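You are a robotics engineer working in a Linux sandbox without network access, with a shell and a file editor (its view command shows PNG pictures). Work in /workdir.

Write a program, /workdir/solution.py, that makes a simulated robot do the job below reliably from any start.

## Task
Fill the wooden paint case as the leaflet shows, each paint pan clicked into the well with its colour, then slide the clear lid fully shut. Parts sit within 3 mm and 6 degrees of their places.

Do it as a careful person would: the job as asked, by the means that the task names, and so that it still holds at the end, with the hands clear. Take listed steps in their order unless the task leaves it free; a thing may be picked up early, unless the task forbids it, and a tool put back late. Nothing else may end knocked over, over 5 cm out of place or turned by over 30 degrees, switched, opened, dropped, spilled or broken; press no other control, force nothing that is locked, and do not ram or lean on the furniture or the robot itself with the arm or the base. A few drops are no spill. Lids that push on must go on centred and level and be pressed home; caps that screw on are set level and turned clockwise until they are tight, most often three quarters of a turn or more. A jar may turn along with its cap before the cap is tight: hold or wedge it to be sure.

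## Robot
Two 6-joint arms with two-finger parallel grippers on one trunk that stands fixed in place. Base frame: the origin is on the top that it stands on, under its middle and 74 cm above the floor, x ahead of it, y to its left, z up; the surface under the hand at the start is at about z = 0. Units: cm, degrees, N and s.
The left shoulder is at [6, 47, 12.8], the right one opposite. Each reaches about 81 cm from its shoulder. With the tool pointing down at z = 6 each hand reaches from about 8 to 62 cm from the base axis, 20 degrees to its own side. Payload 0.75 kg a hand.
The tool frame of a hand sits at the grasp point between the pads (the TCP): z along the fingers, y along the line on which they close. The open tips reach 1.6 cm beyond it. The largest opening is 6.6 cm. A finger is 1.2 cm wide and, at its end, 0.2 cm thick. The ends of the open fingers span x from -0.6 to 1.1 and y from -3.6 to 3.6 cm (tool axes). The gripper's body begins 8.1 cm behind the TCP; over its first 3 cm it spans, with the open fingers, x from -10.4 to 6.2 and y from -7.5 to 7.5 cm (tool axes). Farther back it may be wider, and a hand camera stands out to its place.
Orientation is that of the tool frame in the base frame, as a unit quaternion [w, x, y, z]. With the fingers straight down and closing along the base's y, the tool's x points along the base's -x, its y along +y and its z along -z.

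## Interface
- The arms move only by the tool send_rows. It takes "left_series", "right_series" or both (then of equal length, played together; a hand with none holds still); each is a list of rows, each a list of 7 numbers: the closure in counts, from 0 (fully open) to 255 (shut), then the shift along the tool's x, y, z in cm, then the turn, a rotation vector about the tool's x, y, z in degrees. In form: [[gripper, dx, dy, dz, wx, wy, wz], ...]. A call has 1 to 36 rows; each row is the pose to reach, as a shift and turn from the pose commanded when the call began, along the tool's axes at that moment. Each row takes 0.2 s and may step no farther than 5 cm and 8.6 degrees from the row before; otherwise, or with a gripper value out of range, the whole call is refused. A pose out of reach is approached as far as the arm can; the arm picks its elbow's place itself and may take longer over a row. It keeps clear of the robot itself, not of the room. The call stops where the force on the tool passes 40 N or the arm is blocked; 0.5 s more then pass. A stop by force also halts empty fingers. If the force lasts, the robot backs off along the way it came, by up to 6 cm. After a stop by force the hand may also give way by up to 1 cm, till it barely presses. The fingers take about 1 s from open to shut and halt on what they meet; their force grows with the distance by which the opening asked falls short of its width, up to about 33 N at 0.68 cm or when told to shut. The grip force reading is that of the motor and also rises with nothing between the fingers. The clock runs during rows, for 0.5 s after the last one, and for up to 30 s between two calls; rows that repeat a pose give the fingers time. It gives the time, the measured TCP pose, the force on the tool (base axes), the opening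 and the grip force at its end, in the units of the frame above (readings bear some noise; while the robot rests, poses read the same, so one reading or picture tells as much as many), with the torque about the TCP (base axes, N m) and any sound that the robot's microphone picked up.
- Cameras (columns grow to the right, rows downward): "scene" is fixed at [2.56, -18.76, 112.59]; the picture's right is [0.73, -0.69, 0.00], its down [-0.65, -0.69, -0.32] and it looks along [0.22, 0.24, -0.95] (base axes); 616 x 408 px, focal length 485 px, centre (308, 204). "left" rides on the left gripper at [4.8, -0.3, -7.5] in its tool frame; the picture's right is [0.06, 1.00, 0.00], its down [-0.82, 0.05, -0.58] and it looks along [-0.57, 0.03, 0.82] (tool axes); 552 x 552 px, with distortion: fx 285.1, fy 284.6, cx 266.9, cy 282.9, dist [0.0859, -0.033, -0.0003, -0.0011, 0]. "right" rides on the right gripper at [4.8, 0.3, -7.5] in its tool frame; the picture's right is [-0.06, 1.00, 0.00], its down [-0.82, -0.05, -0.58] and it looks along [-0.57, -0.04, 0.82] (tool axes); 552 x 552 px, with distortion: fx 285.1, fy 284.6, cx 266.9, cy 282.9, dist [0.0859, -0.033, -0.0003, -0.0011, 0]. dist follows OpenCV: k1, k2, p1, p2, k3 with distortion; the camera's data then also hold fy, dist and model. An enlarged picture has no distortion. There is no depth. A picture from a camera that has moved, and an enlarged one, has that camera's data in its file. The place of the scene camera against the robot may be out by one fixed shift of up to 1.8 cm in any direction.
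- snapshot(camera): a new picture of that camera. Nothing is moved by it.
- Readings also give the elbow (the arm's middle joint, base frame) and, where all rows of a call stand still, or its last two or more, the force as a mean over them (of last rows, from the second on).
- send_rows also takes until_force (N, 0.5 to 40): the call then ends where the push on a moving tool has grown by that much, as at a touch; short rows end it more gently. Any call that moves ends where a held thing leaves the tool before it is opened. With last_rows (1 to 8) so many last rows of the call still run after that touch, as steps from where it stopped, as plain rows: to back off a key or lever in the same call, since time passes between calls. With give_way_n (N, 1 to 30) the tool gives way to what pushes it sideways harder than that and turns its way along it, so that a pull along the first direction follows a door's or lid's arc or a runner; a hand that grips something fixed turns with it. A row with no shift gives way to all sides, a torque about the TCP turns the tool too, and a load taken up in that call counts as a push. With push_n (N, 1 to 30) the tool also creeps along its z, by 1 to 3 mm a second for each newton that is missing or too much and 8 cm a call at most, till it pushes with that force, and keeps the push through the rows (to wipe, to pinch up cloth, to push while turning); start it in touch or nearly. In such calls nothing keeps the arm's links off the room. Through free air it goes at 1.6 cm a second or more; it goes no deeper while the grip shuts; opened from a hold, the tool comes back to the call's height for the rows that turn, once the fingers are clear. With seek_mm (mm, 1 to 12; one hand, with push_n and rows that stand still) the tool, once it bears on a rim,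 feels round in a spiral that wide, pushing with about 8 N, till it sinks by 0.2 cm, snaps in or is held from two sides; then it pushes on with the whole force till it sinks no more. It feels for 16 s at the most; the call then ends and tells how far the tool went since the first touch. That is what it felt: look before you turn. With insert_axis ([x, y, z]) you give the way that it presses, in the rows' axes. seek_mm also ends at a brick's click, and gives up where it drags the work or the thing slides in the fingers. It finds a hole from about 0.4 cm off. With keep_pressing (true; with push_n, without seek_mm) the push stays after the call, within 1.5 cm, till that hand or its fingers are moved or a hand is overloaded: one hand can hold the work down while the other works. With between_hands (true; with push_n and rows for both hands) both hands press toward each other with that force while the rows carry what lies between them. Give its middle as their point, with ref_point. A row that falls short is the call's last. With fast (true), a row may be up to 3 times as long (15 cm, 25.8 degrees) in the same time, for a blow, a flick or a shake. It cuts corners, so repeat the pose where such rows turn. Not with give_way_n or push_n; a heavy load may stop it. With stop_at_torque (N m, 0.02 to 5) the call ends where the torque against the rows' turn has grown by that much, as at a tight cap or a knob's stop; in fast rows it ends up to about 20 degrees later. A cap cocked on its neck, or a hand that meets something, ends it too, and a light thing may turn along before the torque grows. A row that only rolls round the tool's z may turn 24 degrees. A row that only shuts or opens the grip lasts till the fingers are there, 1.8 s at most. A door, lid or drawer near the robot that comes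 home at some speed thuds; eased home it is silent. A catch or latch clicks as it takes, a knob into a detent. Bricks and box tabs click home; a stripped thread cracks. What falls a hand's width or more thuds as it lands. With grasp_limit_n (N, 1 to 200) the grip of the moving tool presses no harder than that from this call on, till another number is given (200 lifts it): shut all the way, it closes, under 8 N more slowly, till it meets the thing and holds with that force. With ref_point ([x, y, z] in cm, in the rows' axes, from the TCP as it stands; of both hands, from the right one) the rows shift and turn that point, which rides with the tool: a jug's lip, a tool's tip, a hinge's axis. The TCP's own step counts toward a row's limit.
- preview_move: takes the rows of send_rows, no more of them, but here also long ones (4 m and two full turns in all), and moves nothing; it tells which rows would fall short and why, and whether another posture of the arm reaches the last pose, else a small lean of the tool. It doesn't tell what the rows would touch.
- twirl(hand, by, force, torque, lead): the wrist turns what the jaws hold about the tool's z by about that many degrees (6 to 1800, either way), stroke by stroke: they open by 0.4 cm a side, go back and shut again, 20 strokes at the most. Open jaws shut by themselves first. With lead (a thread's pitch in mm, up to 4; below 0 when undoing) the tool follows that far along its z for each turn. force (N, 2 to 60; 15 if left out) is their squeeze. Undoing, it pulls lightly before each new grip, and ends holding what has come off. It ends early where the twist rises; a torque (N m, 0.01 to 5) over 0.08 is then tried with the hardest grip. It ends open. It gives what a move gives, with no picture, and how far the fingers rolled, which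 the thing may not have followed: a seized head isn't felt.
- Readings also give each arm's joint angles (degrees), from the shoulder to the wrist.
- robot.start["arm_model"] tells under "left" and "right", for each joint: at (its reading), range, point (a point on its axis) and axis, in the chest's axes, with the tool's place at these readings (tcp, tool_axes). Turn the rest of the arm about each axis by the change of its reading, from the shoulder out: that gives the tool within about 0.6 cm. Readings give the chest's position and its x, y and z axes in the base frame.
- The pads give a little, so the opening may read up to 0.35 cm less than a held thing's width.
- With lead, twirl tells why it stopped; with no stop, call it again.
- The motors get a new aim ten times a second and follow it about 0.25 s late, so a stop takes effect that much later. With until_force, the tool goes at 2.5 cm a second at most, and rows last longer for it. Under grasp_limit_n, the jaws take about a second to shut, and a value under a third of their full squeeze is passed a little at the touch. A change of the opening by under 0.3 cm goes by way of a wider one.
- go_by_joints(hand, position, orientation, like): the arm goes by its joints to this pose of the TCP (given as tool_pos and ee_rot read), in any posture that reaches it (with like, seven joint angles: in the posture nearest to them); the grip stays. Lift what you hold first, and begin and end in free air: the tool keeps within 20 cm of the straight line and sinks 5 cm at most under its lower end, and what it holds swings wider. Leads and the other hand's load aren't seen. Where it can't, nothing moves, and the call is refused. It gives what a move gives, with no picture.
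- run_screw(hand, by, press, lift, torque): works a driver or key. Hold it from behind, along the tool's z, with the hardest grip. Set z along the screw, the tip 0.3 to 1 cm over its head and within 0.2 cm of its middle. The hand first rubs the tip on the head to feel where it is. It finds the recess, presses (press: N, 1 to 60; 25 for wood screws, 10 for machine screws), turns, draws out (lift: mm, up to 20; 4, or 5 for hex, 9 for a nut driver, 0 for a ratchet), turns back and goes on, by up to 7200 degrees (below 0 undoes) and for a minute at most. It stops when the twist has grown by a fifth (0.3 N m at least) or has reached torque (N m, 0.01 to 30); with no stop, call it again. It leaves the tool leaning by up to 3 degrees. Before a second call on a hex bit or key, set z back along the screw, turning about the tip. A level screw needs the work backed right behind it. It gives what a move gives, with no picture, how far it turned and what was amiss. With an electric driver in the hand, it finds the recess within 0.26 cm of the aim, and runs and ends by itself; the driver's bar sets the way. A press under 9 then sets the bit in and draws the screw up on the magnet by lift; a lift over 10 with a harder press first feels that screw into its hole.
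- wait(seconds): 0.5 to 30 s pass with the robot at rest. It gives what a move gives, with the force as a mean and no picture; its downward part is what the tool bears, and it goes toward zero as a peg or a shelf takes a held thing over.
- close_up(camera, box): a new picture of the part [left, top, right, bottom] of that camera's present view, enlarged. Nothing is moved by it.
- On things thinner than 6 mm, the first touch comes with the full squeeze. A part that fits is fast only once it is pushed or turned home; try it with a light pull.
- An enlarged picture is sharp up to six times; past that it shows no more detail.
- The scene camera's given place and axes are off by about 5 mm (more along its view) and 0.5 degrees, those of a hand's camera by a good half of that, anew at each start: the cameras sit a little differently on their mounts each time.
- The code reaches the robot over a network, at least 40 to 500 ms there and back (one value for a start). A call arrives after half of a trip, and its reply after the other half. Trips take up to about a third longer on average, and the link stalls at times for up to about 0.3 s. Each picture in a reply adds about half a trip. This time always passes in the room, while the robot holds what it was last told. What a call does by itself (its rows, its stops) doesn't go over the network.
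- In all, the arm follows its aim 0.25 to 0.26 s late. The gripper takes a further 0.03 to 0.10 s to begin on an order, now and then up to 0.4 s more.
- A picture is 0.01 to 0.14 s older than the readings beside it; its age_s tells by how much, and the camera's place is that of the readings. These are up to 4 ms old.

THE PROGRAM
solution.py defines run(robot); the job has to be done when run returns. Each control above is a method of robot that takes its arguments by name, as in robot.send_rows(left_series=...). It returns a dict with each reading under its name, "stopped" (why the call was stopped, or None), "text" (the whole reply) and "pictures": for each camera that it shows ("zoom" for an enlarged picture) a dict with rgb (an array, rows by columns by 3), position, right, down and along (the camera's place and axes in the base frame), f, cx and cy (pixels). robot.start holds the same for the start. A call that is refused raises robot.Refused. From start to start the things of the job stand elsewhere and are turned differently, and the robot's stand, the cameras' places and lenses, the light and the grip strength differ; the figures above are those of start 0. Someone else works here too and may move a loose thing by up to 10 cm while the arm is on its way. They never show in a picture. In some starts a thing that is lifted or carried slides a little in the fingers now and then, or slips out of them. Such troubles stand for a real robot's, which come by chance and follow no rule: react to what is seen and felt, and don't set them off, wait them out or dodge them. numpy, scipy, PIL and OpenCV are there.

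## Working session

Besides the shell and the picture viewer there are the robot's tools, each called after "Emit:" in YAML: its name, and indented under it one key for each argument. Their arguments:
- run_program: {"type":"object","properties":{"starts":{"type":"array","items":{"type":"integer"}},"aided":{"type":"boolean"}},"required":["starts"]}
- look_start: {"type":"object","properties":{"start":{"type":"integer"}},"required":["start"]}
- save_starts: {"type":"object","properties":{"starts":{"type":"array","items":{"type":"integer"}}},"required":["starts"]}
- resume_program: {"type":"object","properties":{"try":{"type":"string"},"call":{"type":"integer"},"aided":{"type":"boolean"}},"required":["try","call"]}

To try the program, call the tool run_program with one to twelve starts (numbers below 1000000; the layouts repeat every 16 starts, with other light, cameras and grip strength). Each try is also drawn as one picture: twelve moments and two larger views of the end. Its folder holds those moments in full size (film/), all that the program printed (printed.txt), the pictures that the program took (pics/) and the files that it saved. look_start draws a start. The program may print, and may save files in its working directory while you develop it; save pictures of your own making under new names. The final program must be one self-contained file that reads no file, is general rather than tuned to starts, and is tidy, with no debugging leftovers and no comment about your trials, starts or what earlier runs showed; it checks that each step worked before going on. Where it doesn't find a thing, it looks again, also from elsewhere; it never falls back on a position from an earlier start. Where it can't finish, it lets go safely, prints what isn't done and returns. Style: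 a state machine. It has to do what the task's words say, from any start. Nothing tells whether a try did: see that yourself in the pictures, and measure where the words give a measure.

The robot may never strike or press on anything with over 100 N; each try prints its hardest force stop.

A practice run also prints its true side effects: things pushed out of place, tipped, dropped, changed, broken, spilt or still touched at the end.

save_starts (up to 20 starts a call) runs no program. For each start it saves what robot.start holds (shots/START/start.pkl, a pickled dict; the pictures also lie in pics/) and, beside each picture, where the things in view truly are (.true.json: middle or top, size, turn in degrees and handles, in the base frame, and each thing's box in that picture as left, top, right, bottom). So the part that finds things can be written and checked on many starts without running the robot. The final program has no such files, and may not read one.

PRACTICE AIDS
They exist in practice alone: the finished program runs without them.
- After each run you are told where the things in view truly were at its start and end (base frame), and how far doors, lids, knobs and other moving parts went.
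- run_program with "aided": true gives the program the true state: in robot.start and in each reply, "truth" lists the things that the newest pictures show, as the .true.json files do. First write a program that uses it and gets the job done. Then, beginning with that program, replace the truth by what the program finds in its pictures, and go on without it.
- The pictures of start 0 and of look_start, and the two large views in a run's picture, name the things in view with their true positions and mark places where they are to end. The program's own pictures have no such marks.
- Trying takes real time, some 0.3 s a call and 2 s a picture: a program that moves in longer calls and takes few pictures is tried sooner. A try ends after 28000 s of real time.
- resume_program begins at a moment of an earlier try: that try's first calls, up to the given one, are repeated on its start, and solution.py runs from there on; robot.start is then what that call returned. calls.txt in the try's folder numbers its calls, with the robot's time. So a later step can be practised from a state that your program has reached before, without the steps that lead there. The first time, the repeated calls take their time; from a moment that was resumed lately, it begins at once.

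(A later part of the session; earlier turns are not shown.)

View /workdir/tmp/b.png

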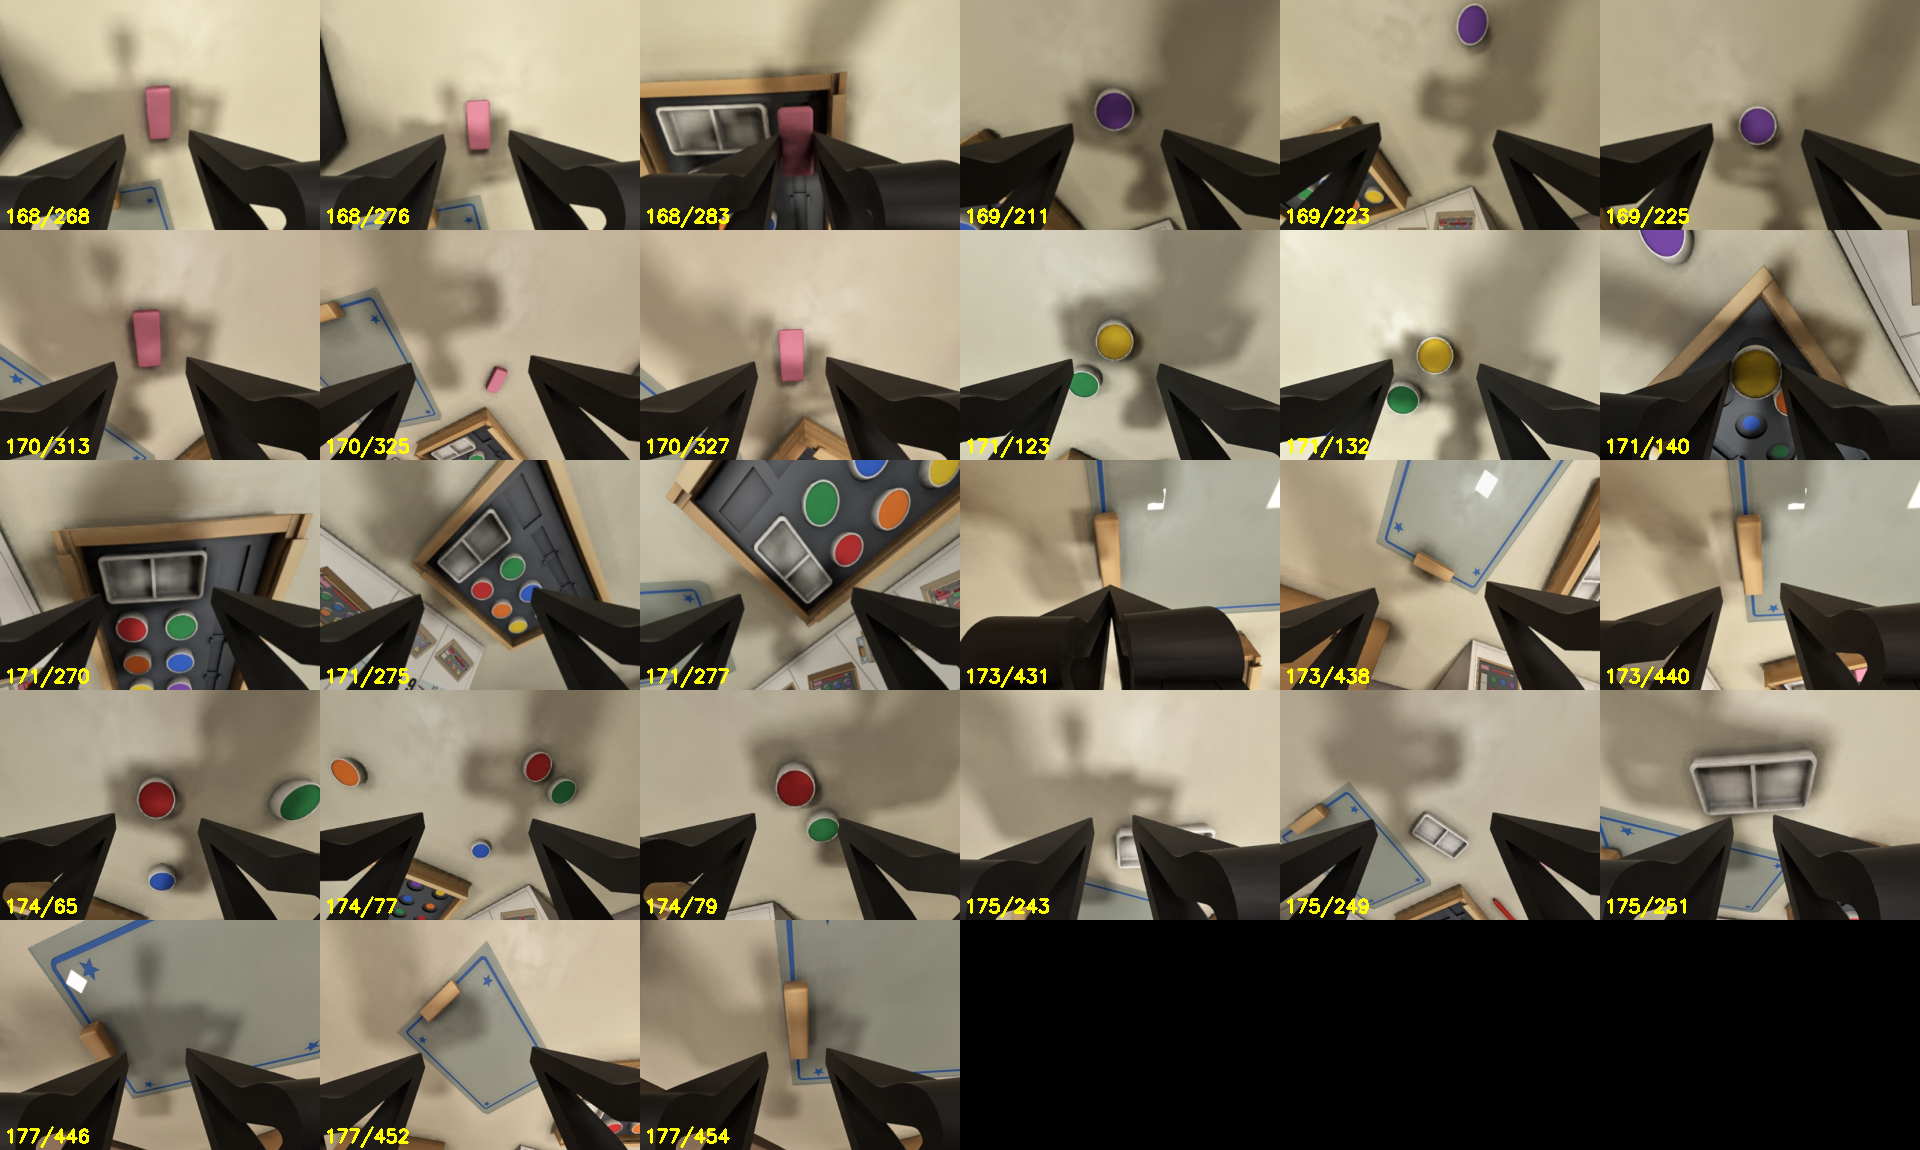

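```bash
cd /workdir && cmp solution.py tmp/final_v6.py && echo "identical to the tried build" && python3 -m py_compile solution.py && echo compiles && wc -l solution.py && grep -nE "open\(|imwrite|imread|pickle|np\.load|np\.save|\"truth\"|'truth'" solution.py | head
```

```text
identical to the tried build
compiles
2115 solution.py
```

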